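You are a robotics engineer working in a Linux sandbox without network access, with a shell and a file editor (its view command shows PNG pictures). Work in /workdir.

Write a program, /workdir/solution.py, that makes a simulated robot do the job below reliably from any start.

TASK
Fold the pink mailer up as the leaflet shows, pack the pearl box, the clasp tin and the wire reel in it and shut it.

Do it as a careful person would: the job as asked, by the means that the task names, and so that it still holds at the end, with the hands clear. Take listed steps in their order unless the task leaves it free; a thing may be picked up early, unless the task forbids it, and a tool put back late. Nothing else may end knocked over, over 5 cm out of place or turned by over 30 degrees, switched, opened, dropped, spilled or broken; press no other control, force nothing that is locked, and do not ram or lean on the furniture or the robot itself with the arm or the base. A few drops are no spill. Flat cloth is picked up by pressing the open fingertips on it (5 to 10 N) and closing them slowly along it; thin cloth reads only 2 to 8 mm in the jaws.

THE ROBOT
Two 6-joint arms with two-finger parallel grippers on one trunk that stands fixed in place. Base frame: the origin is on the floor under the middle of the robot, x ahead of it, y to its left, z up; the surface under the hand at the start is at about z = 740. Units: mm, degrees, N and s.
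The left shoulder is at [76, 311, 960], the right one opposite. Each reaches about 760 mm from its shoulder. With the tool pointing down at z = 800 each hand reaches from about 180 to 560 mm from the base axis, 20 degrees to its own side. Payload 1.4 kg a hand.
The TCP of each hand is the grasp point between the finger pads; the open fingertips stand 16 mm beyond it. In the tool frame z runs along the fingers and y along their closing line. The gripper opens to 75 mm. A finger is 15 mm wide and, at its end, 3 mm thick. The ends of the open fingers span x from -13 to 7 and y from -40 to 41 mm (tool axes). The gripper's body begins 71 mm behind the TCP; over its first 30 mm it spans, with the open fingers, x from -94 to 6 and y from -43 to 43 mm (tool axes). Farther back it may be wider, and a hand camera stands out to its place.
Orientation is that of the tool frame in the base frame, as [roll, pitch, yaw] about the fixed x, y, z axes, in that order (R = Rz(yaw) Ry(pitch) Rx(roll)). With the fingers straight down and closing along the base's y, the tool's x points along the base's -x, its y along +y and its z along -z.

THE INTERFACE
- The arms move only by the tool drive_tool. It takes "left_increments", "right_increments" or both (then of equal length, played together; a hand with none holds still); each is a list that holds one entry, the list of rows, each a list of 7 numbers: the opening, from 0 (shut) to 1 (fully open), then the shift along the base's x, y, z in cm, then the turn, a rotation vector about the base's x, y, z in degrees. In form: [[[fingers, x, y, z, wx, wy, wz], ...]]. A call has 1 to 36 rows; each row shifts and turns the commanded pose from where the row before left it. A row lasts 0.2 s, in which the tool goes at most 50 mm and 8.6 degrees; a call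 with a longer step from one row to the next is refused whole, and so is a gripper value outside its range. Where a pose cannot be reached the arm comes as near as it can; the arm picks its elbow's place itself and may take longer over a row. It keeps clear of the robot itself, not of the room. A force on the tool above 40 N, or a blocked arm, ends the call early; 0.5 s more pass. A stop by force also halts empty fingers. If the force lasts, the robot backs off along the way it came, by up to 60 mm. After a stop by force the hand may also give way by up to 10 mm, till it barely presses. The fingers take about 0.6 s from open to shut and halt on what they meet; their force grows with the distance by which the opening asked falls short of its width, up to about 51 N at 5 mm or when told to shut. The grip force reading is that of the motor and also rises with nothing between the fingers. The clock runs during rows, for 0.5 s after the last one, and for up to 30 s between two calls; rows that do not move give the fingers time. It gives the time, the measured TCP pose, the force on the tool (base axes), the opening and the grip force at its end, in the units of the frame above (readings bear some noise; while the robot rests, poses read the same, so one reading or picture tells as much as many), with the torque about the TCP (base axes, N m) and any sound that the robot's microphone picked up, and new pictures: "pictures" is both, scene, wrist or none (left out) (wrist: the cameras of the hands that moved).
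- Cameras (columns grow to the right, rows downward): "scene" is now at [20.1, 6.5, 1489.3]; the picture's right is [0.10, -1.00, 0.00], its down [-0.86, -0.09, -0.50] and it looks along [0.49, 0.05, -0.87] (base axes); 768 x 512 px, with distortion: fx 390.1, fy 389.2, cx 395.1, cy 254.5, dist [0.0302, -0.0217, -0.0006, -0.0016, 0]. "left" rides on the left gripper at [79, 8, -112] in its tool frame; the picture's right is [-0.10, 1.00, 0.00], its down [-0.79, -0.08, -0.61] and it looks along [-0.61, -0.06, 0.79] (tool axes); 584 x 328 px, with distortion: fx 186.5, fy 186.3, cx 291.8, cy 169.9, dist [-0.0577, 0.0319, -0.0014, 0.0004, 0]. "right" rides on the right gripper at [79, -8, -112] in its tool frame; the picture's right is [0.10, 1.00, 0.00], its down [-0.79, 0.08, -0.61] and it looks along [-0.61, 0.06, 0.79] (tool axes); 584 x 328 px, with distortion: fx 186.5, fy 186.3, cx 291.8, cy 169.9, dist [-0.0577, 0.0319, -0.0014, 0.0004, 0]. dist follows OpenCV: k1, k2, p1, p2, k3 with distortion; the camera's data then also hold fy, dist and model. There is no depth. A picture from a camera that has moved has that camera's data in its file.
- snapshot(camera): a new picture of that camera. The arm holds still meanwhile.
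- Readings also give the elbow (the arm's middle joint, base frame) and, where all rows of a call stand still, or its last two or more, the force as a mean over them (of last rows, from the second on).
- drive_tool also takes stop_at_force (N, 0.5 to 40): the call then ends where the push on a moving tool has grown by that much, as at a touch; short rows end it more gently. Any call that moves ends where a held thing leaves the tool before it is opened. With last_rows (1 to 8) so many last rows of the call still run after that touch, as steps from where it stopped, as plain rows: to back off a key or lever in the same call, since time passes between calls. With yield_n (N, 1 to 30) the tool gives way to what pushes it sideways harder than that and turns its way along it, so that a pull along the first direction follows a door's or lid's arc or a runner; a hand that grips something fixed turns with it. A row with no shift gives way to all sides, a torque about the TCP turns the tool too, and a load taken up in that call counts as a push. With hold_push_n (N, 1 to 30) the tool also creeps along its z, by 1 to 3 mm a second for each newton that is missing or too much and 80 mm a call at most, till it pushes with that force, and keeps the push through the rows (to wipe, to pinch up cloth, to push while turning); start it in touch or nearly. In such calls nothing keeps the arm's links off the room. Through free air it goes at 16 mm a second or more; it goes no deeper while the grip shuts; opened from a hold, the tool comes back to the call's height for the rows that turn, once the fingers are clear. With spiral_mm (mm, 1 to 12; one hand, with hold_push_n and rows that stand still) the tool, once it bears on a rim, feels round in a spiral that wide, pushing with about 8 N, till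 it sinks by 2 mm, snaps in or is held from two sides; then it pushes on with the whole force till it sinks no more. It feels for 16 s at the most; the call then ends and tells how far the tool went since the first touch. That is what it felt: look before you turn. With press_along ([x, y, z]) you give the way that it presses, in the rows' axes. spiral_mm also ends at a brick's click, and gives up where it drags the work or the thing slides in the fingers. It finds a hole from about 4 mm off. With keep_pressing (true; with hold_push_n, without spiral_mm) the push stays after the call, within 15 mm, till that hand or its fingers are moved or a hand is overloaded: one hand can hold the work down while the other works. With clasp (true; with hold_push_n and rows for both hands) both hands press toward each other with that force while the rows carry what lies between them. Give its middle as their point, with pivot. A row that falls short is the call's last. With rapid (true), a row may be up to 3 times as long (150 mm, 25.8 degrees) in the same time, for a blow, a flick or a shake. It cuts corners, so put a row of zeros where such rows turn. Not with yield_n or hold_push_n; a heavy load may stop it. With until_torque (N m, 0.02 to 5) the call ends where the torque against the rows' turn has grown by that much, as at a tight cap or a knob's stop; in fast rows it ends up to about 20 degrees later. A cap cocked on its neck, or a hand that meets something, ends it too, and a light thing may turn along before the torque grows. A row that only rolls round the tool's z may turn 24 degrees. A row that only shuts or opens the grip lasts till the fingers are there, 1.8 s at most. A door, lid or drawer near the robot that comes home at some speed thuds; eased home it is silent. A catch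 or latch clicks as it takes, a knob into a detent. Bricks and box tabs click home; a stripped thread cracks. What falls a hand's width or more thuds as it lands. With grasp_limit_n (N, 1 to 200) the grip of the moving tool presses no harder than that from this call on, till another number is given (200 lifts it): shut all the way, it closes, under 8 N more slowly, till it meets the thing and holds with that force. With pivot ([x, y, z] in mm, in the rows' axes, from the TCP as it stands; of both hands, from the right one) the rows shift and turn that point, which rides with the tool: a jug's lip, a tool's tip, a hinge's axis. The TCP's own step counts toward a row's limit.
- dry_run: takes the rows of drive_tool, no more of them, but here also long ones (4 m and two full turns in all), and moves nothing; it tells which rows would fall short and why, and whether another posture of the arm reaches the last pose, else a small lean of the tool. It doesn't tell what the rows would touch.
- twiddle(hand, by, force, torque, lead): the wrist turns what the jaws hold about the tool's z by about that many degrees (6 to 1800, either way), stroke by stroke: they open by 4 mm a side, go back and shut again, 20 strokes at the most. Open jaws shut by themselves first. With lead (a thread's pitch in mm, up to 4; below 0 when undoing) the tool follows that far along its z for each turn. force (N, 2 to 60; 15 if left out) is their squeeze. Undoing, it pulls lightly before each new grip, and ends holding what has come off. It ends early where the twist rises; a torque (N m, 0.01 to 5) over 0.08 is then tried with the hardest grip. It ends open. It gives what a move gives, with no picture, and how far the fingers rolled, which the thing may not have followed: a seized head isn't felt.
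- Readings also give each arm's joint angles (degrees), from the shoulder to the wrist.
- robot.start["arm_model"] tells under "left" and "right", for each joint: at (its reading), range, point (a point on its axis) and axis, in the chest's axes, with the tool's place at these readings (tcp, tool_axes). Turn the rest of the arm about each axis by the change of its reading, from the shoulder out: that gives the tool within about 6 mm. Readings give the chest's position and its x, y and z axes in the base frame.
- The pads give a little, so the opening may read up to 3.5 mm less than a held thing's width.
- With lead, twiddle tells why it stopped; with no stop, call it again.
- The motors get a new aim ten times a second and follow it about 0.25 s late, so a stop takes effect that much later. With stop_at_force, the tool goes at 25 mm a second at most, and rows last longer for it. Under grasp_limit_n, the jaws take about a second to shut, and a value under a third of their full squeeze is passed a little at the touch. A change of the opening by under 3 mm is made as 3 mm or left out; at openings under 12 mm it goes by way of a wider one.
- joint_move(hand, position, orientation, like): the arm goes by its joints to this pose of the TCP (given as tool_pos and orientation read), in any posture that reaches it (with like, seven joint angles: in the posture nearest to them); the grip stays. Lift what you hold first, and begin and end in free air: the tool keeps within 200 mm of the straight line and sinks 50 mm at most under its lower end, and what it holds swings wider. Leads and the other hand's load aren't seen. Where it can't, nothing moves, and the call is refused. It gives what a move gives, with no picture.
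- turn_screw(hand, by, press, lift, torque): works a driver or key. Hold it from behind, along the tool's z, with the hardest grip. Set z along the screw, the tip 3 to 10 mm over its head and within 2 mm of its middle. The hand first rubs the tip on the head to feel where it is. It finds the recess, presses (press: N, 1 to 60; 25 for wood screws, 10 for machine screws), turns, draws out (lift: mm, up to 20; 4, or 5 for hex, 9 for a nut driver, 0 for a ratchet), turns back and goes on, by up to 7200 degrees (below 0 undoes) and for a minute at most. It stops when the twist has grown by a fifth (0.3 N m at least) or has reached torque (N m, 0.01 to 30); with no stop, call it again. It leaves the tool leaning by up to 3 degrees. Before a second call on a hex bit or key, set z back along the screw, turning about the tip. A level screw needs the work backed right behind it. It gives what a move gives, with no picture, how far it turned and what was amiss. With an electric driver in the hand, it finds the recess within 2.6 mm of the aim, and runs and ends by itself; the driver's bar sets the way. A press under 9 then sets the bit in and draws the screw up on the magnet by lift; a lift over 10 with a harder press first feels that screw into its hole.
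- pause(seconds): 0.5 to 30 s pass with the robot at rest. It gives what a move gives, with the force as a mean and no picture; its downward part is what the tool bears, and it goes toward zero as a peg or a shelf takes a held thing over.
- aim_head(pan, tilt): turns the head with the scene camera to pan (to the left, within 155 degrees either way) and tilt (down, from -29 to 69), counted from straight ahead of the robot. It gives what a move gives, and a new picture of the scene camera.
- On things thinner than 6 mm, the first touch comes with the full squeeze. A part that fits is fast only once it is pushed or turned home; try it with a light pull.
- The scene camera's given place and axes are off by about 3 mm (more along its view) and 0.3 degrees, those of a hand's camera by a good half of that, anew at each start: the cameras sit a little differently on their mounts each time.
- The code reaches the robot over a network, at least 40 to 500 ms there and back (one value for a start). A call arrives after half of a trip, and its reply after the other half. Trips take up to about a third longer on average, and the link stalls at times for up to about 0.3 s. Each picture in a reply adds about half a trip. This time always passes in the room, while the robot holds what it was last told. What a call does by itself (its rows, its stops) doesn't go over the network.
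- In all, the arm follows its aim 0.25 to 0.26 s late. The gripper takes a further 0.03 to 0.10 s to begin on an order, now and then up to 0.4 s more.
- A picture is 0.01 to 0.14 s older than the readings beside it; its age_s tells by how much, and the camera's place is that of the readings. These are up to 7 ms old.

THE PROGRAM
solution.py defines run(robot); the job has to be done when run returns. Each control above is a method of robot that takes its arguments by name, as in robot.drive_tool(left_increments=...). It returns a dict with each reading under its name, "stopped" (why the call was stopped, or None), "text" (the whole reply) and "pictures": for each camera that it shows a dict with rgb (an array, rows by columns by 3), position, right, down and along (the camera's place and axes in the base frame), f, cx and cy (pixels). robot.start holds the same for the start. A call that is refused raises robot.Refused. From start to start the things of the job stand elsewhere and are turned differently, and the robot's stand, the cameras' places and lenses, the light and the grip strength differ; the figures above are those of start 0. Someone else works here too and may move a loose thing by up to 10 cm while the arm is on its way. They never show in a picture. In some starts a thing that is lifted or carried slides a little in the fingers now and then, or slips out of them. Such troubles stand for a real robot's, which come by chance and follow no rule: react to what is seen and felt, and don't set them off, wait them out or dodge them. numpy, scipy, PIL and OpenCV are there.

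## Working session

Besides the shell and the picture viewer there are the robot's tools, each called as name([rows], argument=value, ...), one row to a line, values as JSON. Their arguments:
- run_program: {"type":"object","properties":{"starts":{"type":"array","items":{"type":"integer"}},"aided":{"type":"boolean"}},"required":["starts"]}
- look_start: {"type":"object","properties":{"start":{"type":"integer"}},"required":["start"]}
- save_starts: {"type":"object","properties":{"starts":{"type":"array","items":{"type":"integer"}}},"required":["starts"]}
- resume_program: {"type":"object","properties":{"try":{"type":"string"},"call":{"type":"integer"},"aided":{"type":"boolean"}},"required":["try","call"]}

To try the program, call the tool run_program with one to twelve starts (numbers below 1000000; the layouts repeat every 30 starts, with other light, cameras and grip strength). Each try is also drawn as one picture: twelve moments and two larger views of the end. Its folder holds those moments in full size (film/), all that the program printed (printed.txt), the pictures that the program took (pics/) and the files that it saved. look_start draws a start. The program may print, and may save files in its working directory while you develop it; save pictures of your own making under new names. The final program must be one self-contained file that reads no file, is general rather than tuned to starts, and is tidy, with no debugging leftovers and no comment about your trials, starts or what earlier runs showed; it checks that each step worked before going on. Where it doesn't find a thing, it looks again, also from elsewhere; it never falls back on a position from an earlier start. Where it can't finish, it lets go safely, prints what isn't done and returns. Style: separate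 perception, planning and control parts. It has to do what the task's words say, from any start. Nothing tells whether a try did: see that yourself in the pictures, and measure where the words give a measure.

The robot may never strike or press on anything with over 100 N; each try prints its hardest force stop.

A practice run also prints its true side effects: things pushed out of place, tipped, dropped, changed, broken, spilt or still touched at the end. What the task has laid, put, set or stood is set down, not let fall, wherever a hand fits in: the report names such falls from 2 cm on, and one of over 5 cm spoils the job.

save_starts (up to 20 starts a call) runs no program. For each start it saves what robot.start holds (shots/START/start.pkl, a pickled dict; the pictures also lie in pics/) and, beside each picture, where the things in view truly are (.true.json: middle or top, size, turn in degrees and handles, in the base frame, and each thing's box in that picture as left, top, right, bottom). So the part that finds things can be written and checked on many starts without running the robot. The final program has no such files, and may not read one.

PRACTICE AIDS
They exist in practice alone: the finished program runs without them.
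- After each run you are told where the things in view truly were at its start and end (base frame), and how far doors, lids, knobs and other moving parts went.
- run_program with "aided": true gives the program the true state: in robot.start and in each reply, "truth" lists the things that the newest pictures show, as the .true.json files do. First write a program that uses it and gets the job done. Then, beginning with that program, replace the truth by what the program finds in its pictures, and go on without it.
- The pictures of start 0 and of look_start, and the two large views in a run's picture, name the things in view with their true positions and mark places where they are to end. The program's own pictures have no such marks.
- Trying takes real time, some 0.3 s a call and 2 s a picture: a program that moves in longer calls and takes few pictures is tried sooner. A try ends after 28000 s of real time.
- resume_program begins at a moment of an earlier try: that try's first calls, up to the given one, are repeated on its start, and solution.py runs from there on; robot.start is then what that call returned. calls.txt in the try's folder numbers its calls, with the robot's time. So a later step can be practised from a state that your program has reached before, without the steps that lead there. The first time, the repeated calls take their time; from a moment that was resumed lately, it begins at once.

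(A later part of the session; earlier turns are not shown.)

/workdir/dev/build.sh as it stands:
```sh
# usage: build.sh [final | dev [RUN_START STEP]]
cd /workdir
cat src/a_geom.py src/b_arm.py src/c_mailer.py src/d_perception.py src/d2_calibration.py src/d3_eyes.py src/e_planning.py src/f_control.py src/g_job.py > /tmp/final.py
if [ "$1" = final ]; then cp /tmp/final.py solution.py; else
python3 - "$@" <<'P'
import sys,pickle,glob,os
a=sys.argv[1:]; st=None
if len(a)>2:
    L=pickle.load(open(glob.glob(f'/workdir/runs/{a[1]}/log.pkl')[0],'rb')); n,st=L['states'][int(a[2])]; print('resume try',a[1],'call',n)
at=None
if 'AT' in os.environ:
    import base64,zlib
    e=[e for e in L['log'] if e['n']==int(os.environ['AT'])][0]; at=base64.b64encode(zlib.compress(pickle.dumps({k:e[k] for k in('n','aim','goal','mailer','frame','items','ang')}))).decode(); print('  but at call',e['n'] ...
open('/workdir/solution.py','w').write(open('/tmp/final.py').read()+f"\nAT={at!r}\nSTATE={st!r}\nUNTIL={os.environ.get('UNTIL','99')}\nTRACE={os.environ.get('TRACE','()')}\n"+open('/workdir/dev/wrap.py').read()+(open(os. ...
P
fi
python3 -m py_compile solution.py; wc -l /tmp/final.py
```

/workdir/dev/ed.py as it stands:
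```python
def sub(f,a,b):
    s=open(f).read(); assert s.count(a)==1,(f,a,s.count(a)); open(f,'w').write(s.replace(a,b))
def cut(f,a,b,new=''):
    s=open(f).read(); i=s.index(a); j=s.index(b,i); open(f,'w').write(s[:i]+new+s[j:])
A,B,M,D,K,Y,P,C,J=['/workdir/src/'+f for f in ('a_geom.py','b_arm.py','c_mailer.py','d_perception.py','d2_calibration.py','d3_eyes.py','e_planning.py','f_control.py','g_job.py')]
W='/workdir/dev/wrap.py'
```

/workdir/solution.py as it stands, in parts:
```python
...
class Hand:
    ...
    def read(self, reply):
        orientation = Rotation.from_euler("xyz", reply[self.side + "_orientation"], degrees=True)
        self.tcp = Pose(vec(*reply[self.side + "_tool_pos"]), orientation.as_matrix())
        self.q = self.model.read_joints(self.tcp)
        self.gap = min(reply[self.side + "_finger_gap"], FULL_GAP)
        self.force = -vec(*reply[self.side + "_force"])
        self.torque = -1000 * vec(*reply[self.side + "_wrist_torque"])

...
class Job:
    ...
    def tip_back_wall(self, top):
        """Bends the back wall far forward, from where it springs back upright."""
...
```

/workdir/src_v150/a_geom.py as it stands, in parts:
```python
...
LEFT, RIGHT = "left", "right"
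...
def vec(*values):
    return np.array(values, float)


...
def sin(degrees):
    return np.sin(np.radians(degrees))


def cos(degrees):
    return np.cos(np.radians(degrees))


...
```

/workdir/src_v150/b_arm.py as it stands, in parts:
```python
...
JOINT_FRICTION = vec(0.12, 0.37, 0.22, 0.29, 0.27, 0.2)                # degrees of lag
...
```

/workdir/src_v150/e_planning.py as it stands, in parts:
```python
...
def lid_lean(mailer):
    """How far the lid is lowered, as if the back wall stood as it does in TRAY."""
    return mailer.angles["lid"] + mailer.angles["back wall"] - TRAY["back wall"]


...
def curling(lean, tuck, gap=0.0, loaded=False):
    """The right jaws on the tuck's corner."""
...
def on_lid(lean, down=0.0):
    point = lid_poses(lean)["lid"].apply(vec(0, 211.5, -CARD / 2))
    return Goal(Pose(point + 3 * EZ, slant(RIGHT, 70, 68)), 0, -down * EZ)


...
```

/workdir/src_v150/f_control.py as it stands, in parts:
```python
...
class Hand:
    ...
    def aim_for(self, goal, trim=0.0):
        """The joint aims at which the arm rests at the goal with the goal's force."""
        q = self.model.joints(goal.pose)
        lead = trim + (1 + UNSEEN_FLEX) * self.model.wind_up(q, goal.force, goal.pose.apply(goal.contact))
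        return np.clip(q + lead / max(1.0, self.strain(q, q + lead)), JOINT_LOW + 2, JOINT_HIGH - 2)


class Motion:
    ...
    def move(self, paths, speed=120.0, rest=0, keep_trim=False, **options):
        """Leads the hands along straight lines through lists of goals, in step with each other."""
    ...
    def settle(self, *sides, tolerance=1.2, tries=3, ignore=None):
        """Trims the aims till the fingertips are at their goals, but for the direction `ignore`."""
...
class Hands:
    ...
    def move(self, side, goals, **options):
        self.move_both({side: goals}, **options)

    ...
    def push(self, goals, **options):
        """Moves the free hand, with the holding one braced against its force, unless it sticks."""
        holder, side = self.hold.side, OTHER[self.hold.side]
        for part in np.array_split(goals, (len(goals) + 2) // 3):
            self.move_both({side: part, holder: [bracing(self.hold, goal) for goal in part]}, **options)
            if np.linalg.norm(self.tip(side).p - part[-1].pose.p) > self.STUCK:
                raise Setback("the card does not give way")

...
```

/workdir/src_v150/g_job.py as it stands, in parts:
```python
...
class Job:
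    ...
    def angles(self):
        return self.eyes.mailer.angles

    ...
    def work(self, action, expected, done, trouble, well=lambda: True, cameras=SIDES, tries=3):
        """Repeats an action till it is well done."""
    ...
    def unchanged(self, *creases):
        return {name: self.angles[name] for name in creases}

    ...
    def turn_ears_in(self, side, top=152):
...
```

```bash
cd /workdir; sh dev/build.sh final; awk 'length>115{print FILENAME":"FNR": "length": "$0}' src/*.py; python3 - <<'E'
import ast,re,collections
s=open('/workdir/solution.py').read(); t=ast.parse(s)
names=collections.Counter(re.findall(r'[A-Za-z_][A-Za-z_0-9]*',s))
for n in ast.walk(t):
    if isinstance(n,(ast.FunctionDef,ast.ClassDef)):
        if names[n.name]<2: print('unused def',n.name)
    if isinstance(n,ast.Name) and isinstance(n.ctx,ast.Store) and names[n.id]<2: print('unused name',n.id,n.lineno)
    if isinstance(n,ast.Attribute) and isinstance(n.ctx,ast.Store) and names[n.attr]<2: print('unused attr',n.attr,n.lineno)
    if isinstance(n,ast.alias) and names[(n.asname or n.name)]<2: print('unused import',n.name)
for f in ast.walk(t):
    if isinstance(f,ast.FunctionDef):
        loads={n.id for n in ast.walk(f) if isinstance(n,ast.Name) and isinstance(n.ctx,ast.Load)}
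        st={n.id for n in ast.walk(f) if isinstance(n,ast.Name) and isinstance(n.ctx,ast.Store)}|{a.arg for a in f.args.args}
        for x in st-loads:
            if x not in('_','self'): print('unused local',f.name,x)
E
```

```text
2336 /tmp/final.py
src/d_perception.py:186: 117:     best = min((fit_mailer(views, guess, creases, (4, 2)) for guess in guesses), key=lambda m: mailer_cost(views, m))
src/d_perception.py:200: 117:     mailer = min([located] + [guess.placed(located.frame) for guess in guesses], key=lambda m: mailer_cost(views, m))
src/e_planning.py:107: 117:                (("front wall", 40, -88), ("base", 40, 0), ("back wall", 40, 88), ("lid", 35, 175), ("tuck", 45, 255))
src/e_planning.py:227: 119:         return Goal(pose, self.panel.length - 14, load * (self.force - self.PULL * self.panel.outward), share * finger)
src/e_planning.py:373: 116:     (85, 125, 44, 48, 81, 30, -1.5, -2), (88, 138, 46, 42, 86, 30, -1.8, -2.3), (89, 150, 48, 35, 89, 30, -2, -2.5),
src/e_planning.py:403: 116:         distance, gap, *slope, _, upward = (np.interp(max(152, outer + bend), totals, c) for c in ROLL_STAGES.T[2:])
src/e_planning.py:446: 116:     return Goal(jaws, gap, -lid.R[:, 2] * moment / 109.5 * loaded, jaws.inverse().apply(lid.apply(vec(10, 229, 0))))
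src/f_control.py:122: 121:                 last_leg = hand.aim_for(goals[-1]) - (hand.aim_for(goals[-3]) if len(goals) > 2 else hand.aim - old_trim)
src/g_job.py:291: 121:         self.work(action, {pinch.name: enough + 2}, lambda: self.angles[pinch.name] > 12, f"the {pinch.name} stays flat",
src/g_job.py:331: 121:         self.work(lambda: self.tip_back_wall(next(tops)), {**expected, **self.unchanged("right lid wing", "front wall")},
src/g_job.py:389: 120:             self.motion.settle(RIGHT, tolerance=3, tries=2, ignore=self.hands.frame.R @ vec(0, -cos(angle), sin(angle)))
src/g_job.py:417: 120:             self.work(lambda: self.turn_ears_in(side), {**expected, **self.unchanged("back wall", "front wall", "lid")},
src/g_job.py:427: 118:             self.hands.push([behind_ear(side, end, wall, angle) for angle in (0, 20, 45, 70, 90, 110, 130, 140, top)],
src/g_job.py:481: 119:                 self.hands.move(side, [shut.pushing(24 * vec(0, sin(20), -cos(20)))], speed=40, keep_trim=True, rest=4)
src/g_job.py:524: 119:         self.work(self.curl_tuck, {"lid": -3, "tuck": 47}, lambda: self.angles["tuck"] > 34, "the tuck stays straight")
src/g_job.py:530: 124:         self.work(self.press_lid, {"lid": 90, "tuck": 88}, lambda: lid_lean(self.mailer) > 85, "the lid does not stay shut")
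src/g_job.py:561: 122:         self.hands.push([curling(lean * share, top * share, loaded=True) for share in np.linspace(0, 1, 8)[1:]], speed=70)
src/g_job.py:564: 123:         way_back = [curling(*stage) for stage in ((0.8 * lean, 0.8 * top), (-10, 66), (5, 56), (12, 50), (4, 41), (3, 44))]
src/g_job.py:580: 118:         self.motion.move({side: folding_wing(side, wings[side], lean, self.mailer.frame) for side in SIDES}, speed=70)
src/g_job.py:627: 127:         self.hands.move(RIGHT, [on_lid(*stage) for stage in ((max(lid_lean(self.mailer), 72), 2), (82, 3), (92, 6), (92, 12))],
unused def run
unused def __matmul__
unused def __getitem__
```

```bash
cd /workdir; python3 - <<'E'
exec(open('/workdir/dev/ed.py').read())
sub(C,"""                last_leg = hand.aim_for(goals[-1]) - (hand.aim_for(goals[-3]) if len(goals) > 2 else hand.aim - old_trim)
                hand.trim = JOINT_FRICTION * np.tanh(last_leg / 0.5)
""","""                before = hand.aim_for(goals[-3]) if len(goals) > 2 else hand.aim - old_trim
                hand.trim = JOINT_FRICTION * np.tanh((hand.aim_for(goals[-1]) - before) / 0.5)
""")
sub(J,"""        self.work(action, {pinch.name: enough + 2}, lambda: self.angles[pinch.name] > 12, f"the {pinch.name} stays flat",
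                  lambda: self.angles[pinch.name] > enough, cameras=[pinch.side], tries=8)
""","""        self.work(action, {pinch.name: enough + 2},
                  lambda: self.angles[pinch.name] > 12, f"the {pinch.name} stays flat",
                  lambda: self.angles[pinch.name] > enough, cameras=[pinch.side], tries=8)
""")
sub(J,"""            self.motion.settle(RIGHT, tolerance=3, tries=2, ignore=self.hands.frame.R @ vec(0, -cos(angle), sin(angle)))
""","""            along_wall = self.hands.frame.R @ vec(0, -cos(angle), sin(angle))
            self.motion.settle(RIGHT, tolerance=3, tries=2, ignore=along_wall)
""")
sub(J,"""            self.work(lambda: self.turn_ears_in(side), {**expected, **self.unchanged("back wall", "front wall", "lid")},
""","""            expected.update(self.unchanged("back wall", "front wall", "lid"))
            self.work(lambda: self.turn_ears_in(side), expected,
""")
sub(J,"""        self.work(self.curl_tuck, {"lid": -3, "tuck": 47}, lambda: self.angles["tuck"] > 34, "the tuck stays straight")
""","""        self.work(self.curl_tuck, {"lid": -3, "tuck": 47},
                  lambda: self.angles["tuck"] > 34, "the tuck stays straight")
""")
sub(J,"""        self.work(self.press_lid, {"lid": 90, "tuck": 88}, lambda: lid_lean(self.mailer) > 85, "the lid does not stay shut")
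""","""        self.work(self.press_lid, {"lid": 90, "tuck": 88},
                  lambda: lid_lean(self.mailer) > 85, "the lid does not stay shut")
""")
sub(J,"""        self.hands.push([curling(lean * share, top * share, loaded=True) for share in np.linspace(0, 1, 8)[1:]], speed=70)
""","""        shares = np.linspace(0, 1, 8)[1:]
        self.hands.push([curling(lean * share, top * share, loaded=True) for share in shares], speed=70)
""")
sub(J,"""        way_back = [curling(*stage) for stage in ((0.8 * lean, 0.8 * top), (-10, 66), (5, 56), (12, 50), (4, 41), (3, 44))]
""","""        stages = ((0.8 * lean, 0.8 * top), (-10, 66), (5, 56), (12, 50), (4, 41), (3, 44))
        way_back = [curling(*stage) for stage in stages]
""")
sub(J,"""        self.hands.move(RIGHT, [on_lid(*stage) for stage in ((max(lid_lean(self.mailer), 72), 2), (82, 3), (92, 6), (92, 12))],
                        speed=30, keep_trim=True, rest=20)
""","""        stages = ((max(lid_lean(self.mailer), 72), 2), (82, 3), (92, 6), (92, 12))
        self.hands.move(RIGHT, [on_lid(*stage) for stage in stages], speed=30, keep_trim=True, rest=20)
""")
E
sed -n 322,345p src/g_job.py; cat src/d_perception.py
```

```text
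            if not (-4 < behind < 2.5 and tries_left):
                return landed
            self.hands.move(side, [Goal(landed, pinch.gap)], keep_trim=True, rest=3)
            inward += min(4, pinch.BEHIND - behind)

    def fold_back_wall(self):
        self.work(self.lift_back_wall, {"back wall": 52, "lid": 3, "right lid wing": 0},
                  lambda: self.angles["back wall"] > 38, "the back wall does not rise")
        expected = {"back wall": 86, "lid": 0, "left back ear": -9, "right back ear": -9}
        tops = iter((151, 154, 157))
        self.work(lambda: self.tip_back_wall(next(tops)), {**expected, **self.unchanged("right lid wing", "front wall")},
                  lambda: self.angles["back wall"] > 76, "the back wall does not stay up",
                  lambda: self.angles["back wall"] > 86)

    def lift_back_wall(self, top=102):
        """Raises the back wall by the lid's wing, far enough for a finger to get behind it."""
        place = lifting_place(self.eyes.table)
        if self.angles["back wall"] < 8 and self.angles["right lid wing"] < 12:
            self.lift_flap(WING_PINCH, place, 14)
        self.slide(place, 30)
        self.hands.rest(clear_of_table)
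        self.hold_down(LIFT_HOLD)
        rest, sprung = max(0, self.angles["back wall"]), 0.55 * top
        start = lifting(rest, max(self.angles["right lid wing"] + 8, 33 - rest), 26)
# ======================================================================================
# Perception
# ======================================================================================

class Picture:
    """An undistorted picture as maps of colour, with its camera and the pixels that are clear."""

    def __init__(self, shot):
        self.lens = np.array([[shot["f"], 0, shot["cx"]], [0, shot["fy"], shot["cy"]], [0, 0, 1]])
        axes = Rotation.from_matrix(np.column_stack([shot["right"], shot["down"], shot["along"]]))
        self.camera = Pose(vec(*shot["position"]), axes.as_matrix())
        rgb = np.asarray(shot["rgb"], np.float32)
        size = [-(-n // 16) * 16 for n in rgb.shape[1::-1]]
        maps = cv2.initUndistortRectifyMap(self.lens, vec(*shot["dist"]), None, self.lens, size, cv2.CV_32FC1)
        inside = cv2.remap(np.ones(rgb.shape[:2], np.uint8), *maps, cv2.INTER_NEAREST)
        self.clear = cv2.erode(inside, np.ones((5, 5), np.uint8))
        rgb = cv2.GaussianBlur(cv2.remap(rgb, *maps, cv2.INTER_LINEAR), (0, 0), 0.6)
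        red, green, blue = np.log(rgb + 8).transpose(2, 0, 1)
        self.light, self.warmth = (red + green + blue) / 3, red - blue
        magenta = red + blue - 2 * green
        card = cv2.erode((abs(magenta - 0.4) < 0.17).astype(np.uint8), np.ones((5, 5), np.uint8)) > 0
        level = np.median(magenta[card]) if card.sum() > 300 else 0.38
        self.pink = np.clip((magenta - level + 0.26) / 0.2, 0, 1) * (self.warmth > -0.3)

    def project(self, points, camera=None):
        """Pixels of points; those behind the camera land far outside the picture."""
        local = (camera or self.camera).inverse().apply(points)
        return local[..., :2] / np.maximum(local[..., 2:], 4) * self.lens.diagonal()[:2] + self.lens[:2, 2]

    def at_height(self, pixel, z):
        ray = self.camera.R @ np.linalg.solve(self.lens, vec(*pixel, 1))
        return self.camera.p + ray * (z - self.camera.p[2]) / ray[2]

    def sample(self, values, points):
        return map_coordinates(values, np.moveaxis(self.project(points), -1, 0)[::-1], order=1)

    def hide(self, bodies):
        """Marks the pixels that convex bodies may cover."""
        for points in bodies:
            if self.camera.inverse().apply(points)[:, 2].max() > 15:
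                cv2.fillConvexPoly(self.clear, cv2.convexHull(self.project(points).astype(np.int32)), 0)


class View:
    """A window of a picture in which a drawing of a model is compared with a map of what is seen."""

    def __init__(self, picture, seen, around, margin, coarseness=1):
        pixels, limit = picture.project(around), np.array(seen.shape[::-1])
        self.low = np.clip((pixels.min(0) - margin) // 16 * 16, 0, limit - 16).astype(int)
        high = np.clip((pixels.max(0) + margin) // 16 * 16 + 16, self.low + 16, limit).astype(int)
        window = np.s_[self.low[1]:high[1], self.low[0]:high[0]]
        self.picture, self.coarseness, self.levels = picture, coarseness, {}
        self.seen, self.clear = seen[window].astype(np.float32), picture.clear[window].astype(np.float32)

    def misfit(self, layers, grain):
        """Drawing less picture, at `grain` pixels a cell. A layer is polygons and their value."""
        grain *= self.coarseness
        size = (self.seen.shape[1] // grain, self.seen.shape[0] // grain)
        if grain not in self.levels:
            self.levels[grain] = [cv2.resize(a, size, interpolation=cv2.INTER_AREA)
                                  for a in (self.seen * self.clear, self.clear)]
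        seen, clear = self.levels[grain]
        canvas = np.zeros((size[1] * 4, size[0] * 4), np.uint8)
        for polygons, value in layers:
            corners = ((polygons - self.low + 0.5) * 4 / grain - 0.5) * 16
            cv2.fillPoly(canvas, corners.round().astype(np.int32), 255 * value, cv2.LINE_8, 4)
        drawn = cv2.resize(canvas, size, interpolation=cv2.INTER_AREA) * np.float32(1 / 255)
        return cv2.GaussianBlur(drawn * clear - seen, (0, 0), 1.0).ravel()


def fit(misfit, spread, step, grains):
    """Robust Gauss-Newton from coarse to fine: the best offsets and what the pictures tell of them.

    `step` is the change of each offset that moves the drawing by about a pixel.
    """
    offsets, prior = np.zeros(len(spread)), np.diag(1 / vec(*spread) ** 2)
    for grain in grains:
        steps = 0.7 * grain * vec(*step)
        for _ in range(7):
            error = misfit(offsets, grain)
            slopes = np.array([misfit(offsets + d, grain) - misfit(offsets - d, grain)
                               for d in np.diag(steps)]) / (2 * steps[:, None])
            weighted = slopes * (3 / (1 + (error / 0.35) ** 2))
            information = weighted @ slopes.T
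            change = np.linalg.solve(information + prior, -weighted @ error - prior @ offsets)
            offsets = offsets + np.clip(1.2 * change, -3 * steps, 3 * steps)
            if (abs(change) < 0.15 * steps).all():
                break
    return offsets, information


class MailerDrawing:
    """Draws the mailer as a camera sees it: pink faces, and cut edges that are not pink."""

    ORIGIN = vec(-240, -130)

    def __init__(self):
        self.chart = np.full((430, 480), -1, np.int32)
        for index, panel in enumerate(PANELS.values()):
            cv2.fillPoly(self.chart, [(panel.outline[:, :2] - self.ORIGIN).round().astype(np.int32)], index)
        self.outlines, owners, cuts = [], [], []
        for index, (name, panel) in enumerate(PANELS.items()):
            corners = panel.outline
            points = np.vstack([np.linspace(a, b, int(np.linalg.norm(b - a) / 14) + 1, endpoint=False)
                                for a, b in zip(corners, np.roll(corners, -1, 0))])
            self.outlines.append(np.array([points + EZ * CARD / 2, points - EZ * CARD / 2]))
            joined = [p for n, p in PANELS.items() if p.parent and name in (n, p.parent)]
            for a, b in zip(points, np.roll(points, -1, 0)):
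                if not any(abs((vec(a, b) - p.crease) @ p.outward).max() < 0.1 for p in joined):
                    owners.append(index)
                    cuts.append([a + EZ * CARD / 2, b + EZ * CARD / 2, b - EZ * CARD / 2, a - EZ * CARD / 2])
        self.owners, self.cuts = np.array(owners), np.array(cuts)

    def layers(self, mailer, picture, camera=None):
        poses = [mailer.frame @ pose for pose in mailer.placements().values()]
        camera = camera or picture.camera
        faces = [(face[None], 1) for pose, outline in zip(poses, self.outlines)
                 for face in picture.project(pose.apply(outline), camera)]
        origins, axes = np.array([pose.p for pose in poses]), np.array([pose.R for pose in poses])
        cuts = self.cuts @ axes[self.owners].transpose(0, 2, 1) + origins[self.owners, None]
        outward = np.cross(cuts[:, 1] - cuts[:, 0], cuts[:, 0] - cuts[:, 3])
        outward /= np.linalg.norm(outward, axis=1, keepdims=True)
        middles = cuts.mean(1) + outward
        facing = ((camera.p - middles) * outward).sum(1) > 0
        cuts, middles = cuts[facing], middles[facing]
        starts, eye = (middles - origins[:, None]) @ axes, (camera.p - origins[:, None]) @ axes
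        share = starts[..., 2] / (starts[..., 2] - eye[..., 2] + 1e-9)
        hits = starts[..., :2] + share[..., None] * (eye - starts)[..., :2] - self.ORIGIN
        hits = np.clip(hits, 0, (479, 429)).round().astype(int)
        struck = self.chart[hits[..., 1], hits[..., 0]] == np.arange(len(poses))[:, None]
        hidden = (struck & (share > 0) & (share < 1)).any(0)
        return faces + [(picture.project(cuts[~hidden], camera), 0)]


DRAWING = MailerDrawing()


def mailer_view(picture, mailer, margin=40, coarseness=1):
    return View(picture, picture.pink, mailer.corners(), margin, coarseness)


def mailer_misfit(views, mailer, grain):
    return np.concatenate([view.misfit(DRAWING.layers(mailer, view.picture), grain) for view in views])


def mailer_cost(views, mailer, grain=2):
    return np.log1p((mailer_misfit(views, mailer, grain) / 0.35) ** 2).sum()


def fit_mailer(views, mailer, creases=(), grains=(4, 2, 1)):
    """The mailer moved on the table, and folded at the given creases, to match the pictures."""
    def changed(x):
        moved = Mailer(mailer.frame.turned(EZ * x[2], mailer.frame.p).shifted(vec(x[0], x[1], 0)), mailer.angles)
        return moved.folded({name: mailer.angles[name] + by for name, by in zip(creases, x[3:])})

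    levers = [max(PANELS[name].length, {"back wall": 150, "lid": 130}.get(name, 50)) for name in creases]
    offsets, _ = fit(lambda x, grain: mailer_misfit(views, changed(x), grain),
                     [40, 40, 15] + [10] * len(creases), [2, 2, 0.8] + [150 / r for r in levers], grains)
    return changed(offsets)


def search_mailer(picture, mailer, yaws):
    """Looks for the mailer, folded as given, all over the picture and at all these headings."""
    card = cv2.morphologyEx((picture.pink > 0.5) * picture.clear, cv2.MORPH_OPEN, np.ones((3, 3), np.uint8))
    count, _, stats, middles = cv2.connectedComponentsWithStats(card)
    if count < 2 or stats[1:, cv2.CC_STAT_AREA].max() < 1500:
        return None
    corners = mailer.placed(Pose(np.zeros(3))).corners()
    middle = (corners.min(0) + corners.max(0)) / 2
    spot = picture.at_height(middles[1 + stats[1:, cv2.CC_STAT_AREA].argmax()], TABLE_Z + middle[2])
    views = [View(picture, picture.pink, spot[None], 180)]
    guesses = [mailer.placed(on_table(*(spot - turn(EZ * yaw) @ middle)[:2], yaw)) for yaw in yaws]
    guesses = [fit_mailer(views, guess, grains=(8, 4)) for guess in guesses]
    return fit_mailer(views, min(guesses, key=lambda guess: mailer_cost(views, guess)), grains=(2, 1))


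def mismatch(view, mailer):
    """Share of the mailer's area in the picture that the model fails to explain."""
    wrong = abs(view.misfit(DRAWING.layers(mailer, view.picture), 2)) > 0.6
    return 4 * wrong.sum() / max((view.seen * view.clear).sum(), 500)


def locate_mailer(picture, guesses, creases=()):
    """The guess that fits the picture best, sought farther afield if none fits well where it is."""
    views = [View(picture, picture.pink, np.vstack([guess.corners() for guess in guesses]), 100)]
    best = min((fit_mailer(views, guess, creases, (4, 2)) for guess in guesses), key=lambda m: mailer_cost(views, m))
    if mismatch(views[0], best) > 0.25:
        elsewhere = search_mailer(picture, best, yaw_of(guesses[0].frame) + np.arange(-60, 61, 30))
        if elsewhere and mailer_cost(views, elsewhere) < 0.8 * mailer_cost(views, best):
            return elsewhere
    return best


def measure_creases(views, located, guesses, creases):
    """The located mailer with these creases at the angles that the pictures show."""
    def cost(name, angle):
        doubt = min(30, *(((angle - guess.angles[name]) / 12) ** 2 for guess in guesses))
        return mailer_cost(views, mailer.folded({name: angle})) + doubt

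    mailer = min([located] + [guess.placed(located.frame) for guess in guesses], key=lambda m: mailer_cost(views, m))
    for name in creases * (2 if len(creases) > 1 else 1):
        angles = np.r_[mailer.angles[name], (-44 if "ear" in name else -16):125:7]
        mailer = mailer.folded({name: min(angles, key=lambda angle: cost(name, angle))})
    return fit_mailer(views, mailer, creases, (2, 1))


def has_moved(picture, mailer):
    views = [mailer_view(picture, mailer)]
    seen = fit_mailer(views, mailer, grains=(8, 4, 2))
    return (apart(seen.frame, mailer.frame) > 8
            and mailer_cost(views, seen) < 0.8 * mailer_cost(views, mailer) - 30)


@dataclass
class Table:
    """The free depth of the table: from its front edge to the foot of the leaflet."""
    edge: float
    leaflet: float

    def holds(self, point, margin=0.0):
        return self.edge + margin < point[0] < self.leaflet - margin and abs(point[1]) < 600 - margin


def table_grid(xs, ys):
    return np.stack(np.meshgrid(xs, ys, [TABLE_Z], indexing="ij"), -1)[:, :, 0]


def wood_colour(picture):
    """Warmth and lightness of the table top."""
    grid = table_grid(np.arange(360, 680, 8.0), np.arange(-560, 560, 8.0))
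    warmth, light, pink, clear = (picture.sample(values, grid) for values in
                                  (picture.warmth, picture.light, picture.pink, picture.clear))
    bare = (clear > 0) & (pink < 0.2) & (warmth > 0.25)
    return (np.median(warmth[bare]), np.median(light[bare])) if bare.sum() > 30 else (0.65, 4.3)


def find_table(picture):
    """The front edge shows as a step in colour, unless the trunk hides it; the leaflet, as a white stretch."""
    wood, _ = wood_colour(picture)
    xs, ys = np.arange(180, 960, 2.0), np.arange(-540, 541, 4.0)
    warmth, pink, clear = (picture.sample(values, table_grid(xs, ys))
                           for values in (picture.warmth, picture.pink, picture.clear))
    known = (clear > 0) & (pink < 0.2)
    rise = np.clip(warmth[4:] - warmth[:-4] - 0.1, 0, 0.3) * known[4:] * known[:-4]
    sharpness = rise.sum(1)[xs[4:] < 450]
    edge = xs[2 + sharpness.argmax()] if sharpness.max() > 9 else xs[5]
    paper = ((warmth < wood - 0.3) & known).sum(1) * 4
    behind = (paper > 250) & (xs > edge + 380)
    return Table(edge, xs[behind.argmax()] if behind.any() else xs[-1])


def foreign_blobs(picture, wood):
    """Patches that are colder in colour than the table; for some, much colder, since glare pales the wood."""
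    for colder in (0.2, 0.35, 0.5):
        foreign = np.clip((wood - colder - picture.warmth) / 0.28, 0, 1) * (1 - picture.pink)
        foreign = cv2.GaussianBlur(foreign, (0, 0), 0.7)
        solid = cv2.morphologyEx((foreign > 0.5) * picture.clear, cv2.MORPH_OPEN, np.ones((5, 5), np.uint8))
        count, labels, _, middles = cv2.connectedComponentsWithStats(solid)
        for label in range(1, count):
            yield foreign, labels == label, picture.at_height(middles[label], TABLE_Z + ITEM_HEIGHT / 2)


def find_items(picture, items, table):
    """Poses of those items that the picture shows whole, told apart by colour and size."""
    wood, wood_light = wood_colour(picture)
    best = {}
    for foreign, blob, spot in foreign_blobs(picture, wood):
        if not table.holds(spot, 5) or picture.camera.inverse().apply(spot)[2] < 0:
            continue
        blue = np.percentile(picture.warmth[blob], 30) < wood - 1.1
        dark = np.percentile(picture.light[blob], 30) < wood_light - 0.1
        name = "clasp tin" if blue else "wire reel" if dark else "pearl box"
        for item in (i for i in items if i.name == name):
            pose, error = fit_item(picture, foreign, item, spot, blob.sum())
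            if error < best.get(name, (None, 0.3))[1]:
                best[name] = pose, error
    return {name: pose for name, (pose, _) in best.items()}


def fit_item(picture, foreign, item, spot, area):
    """Lays the item's outline over a blob: its pose, and the share of its area that does not match."""
    def outline(x):
        pose = on_table(spot[0] + x[0], spot[1] + x[1], x[2])
        return cv2.convexHull(picture.project(item.corners(pose)).astype(np.float32))[:, 0]

    def misfit(x, grain):
        return view.misfit([(outline(x)[None], 1)], grain)

    expected = cv2.contourArea(outline(np.zeros(3)))
    if not 0.55 < area / expected < 1.7:
        return None, np.inf
    view = View(picture, foreign, item.corners(on_table(*spot[:2], 0)), 0.3 * np.sqrt(expected))
    yaw = 0 if item.round else min(range(0, 180, 15), key=lambda a: (misfit(vec(0, 0, a), 1) ** 2).sum())
    scale = np.linalg.norm(spot - picture.camera.p) / picture.lens[0, 0]
    offsets, _ = fit(lambda x, grain: misfit(x + EZ * yaw, grain), (15, 15, 15), (scale, scale, 2 * scale), (2, 1))
    best = offsets + EZ * yaw
    near = np.zeros(view.seen.shape, np.uint8)
    cv2.fillConvexPoly(near, (1.25 * outline(best) - 0.25 * outline(best).mean(0) - view.low).astype(np.int32), 1)
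    wrong = (abs(misfit(best, 1)) > 0.5) | (view.clear.ravel() == 0)
    return on_table(spot[0] + best[0], spot[1] + best[1], best[2]), (wrong * near.ravel()).sum() / expected
```

```bash
cd /workdir; python3 - <<'E'
exec(open('/workdir/dev/ed.py').read())
sub(J,"""        tops = iter((151, 154, 157))
        self.work(lambda: self.tip_back_wall(next(tops)), {**expected, **self.unchanged("right lid wing", "front wall")},
""","""        expected.update(self.unchanged("right lid wing", "front wall"))
        tops = iter((151, 154, 157))
        self.work(lambda: self.tip_back_wall(next(tops)), expected,
""")
E
sh dev/build.sh final; awk 'length>120' solution.py; tail -5 solution.py
```

```text
2344 /tmp/final.py
            with suppress(robot.Refused):
                job.hands.withdraw()
            print(f"Stopped: {trouble}. Not done: " + "; ".join(name for name, _ in steps[index:]) + ".")
            return
    print("The mailer is folded, packed and shut.")
```

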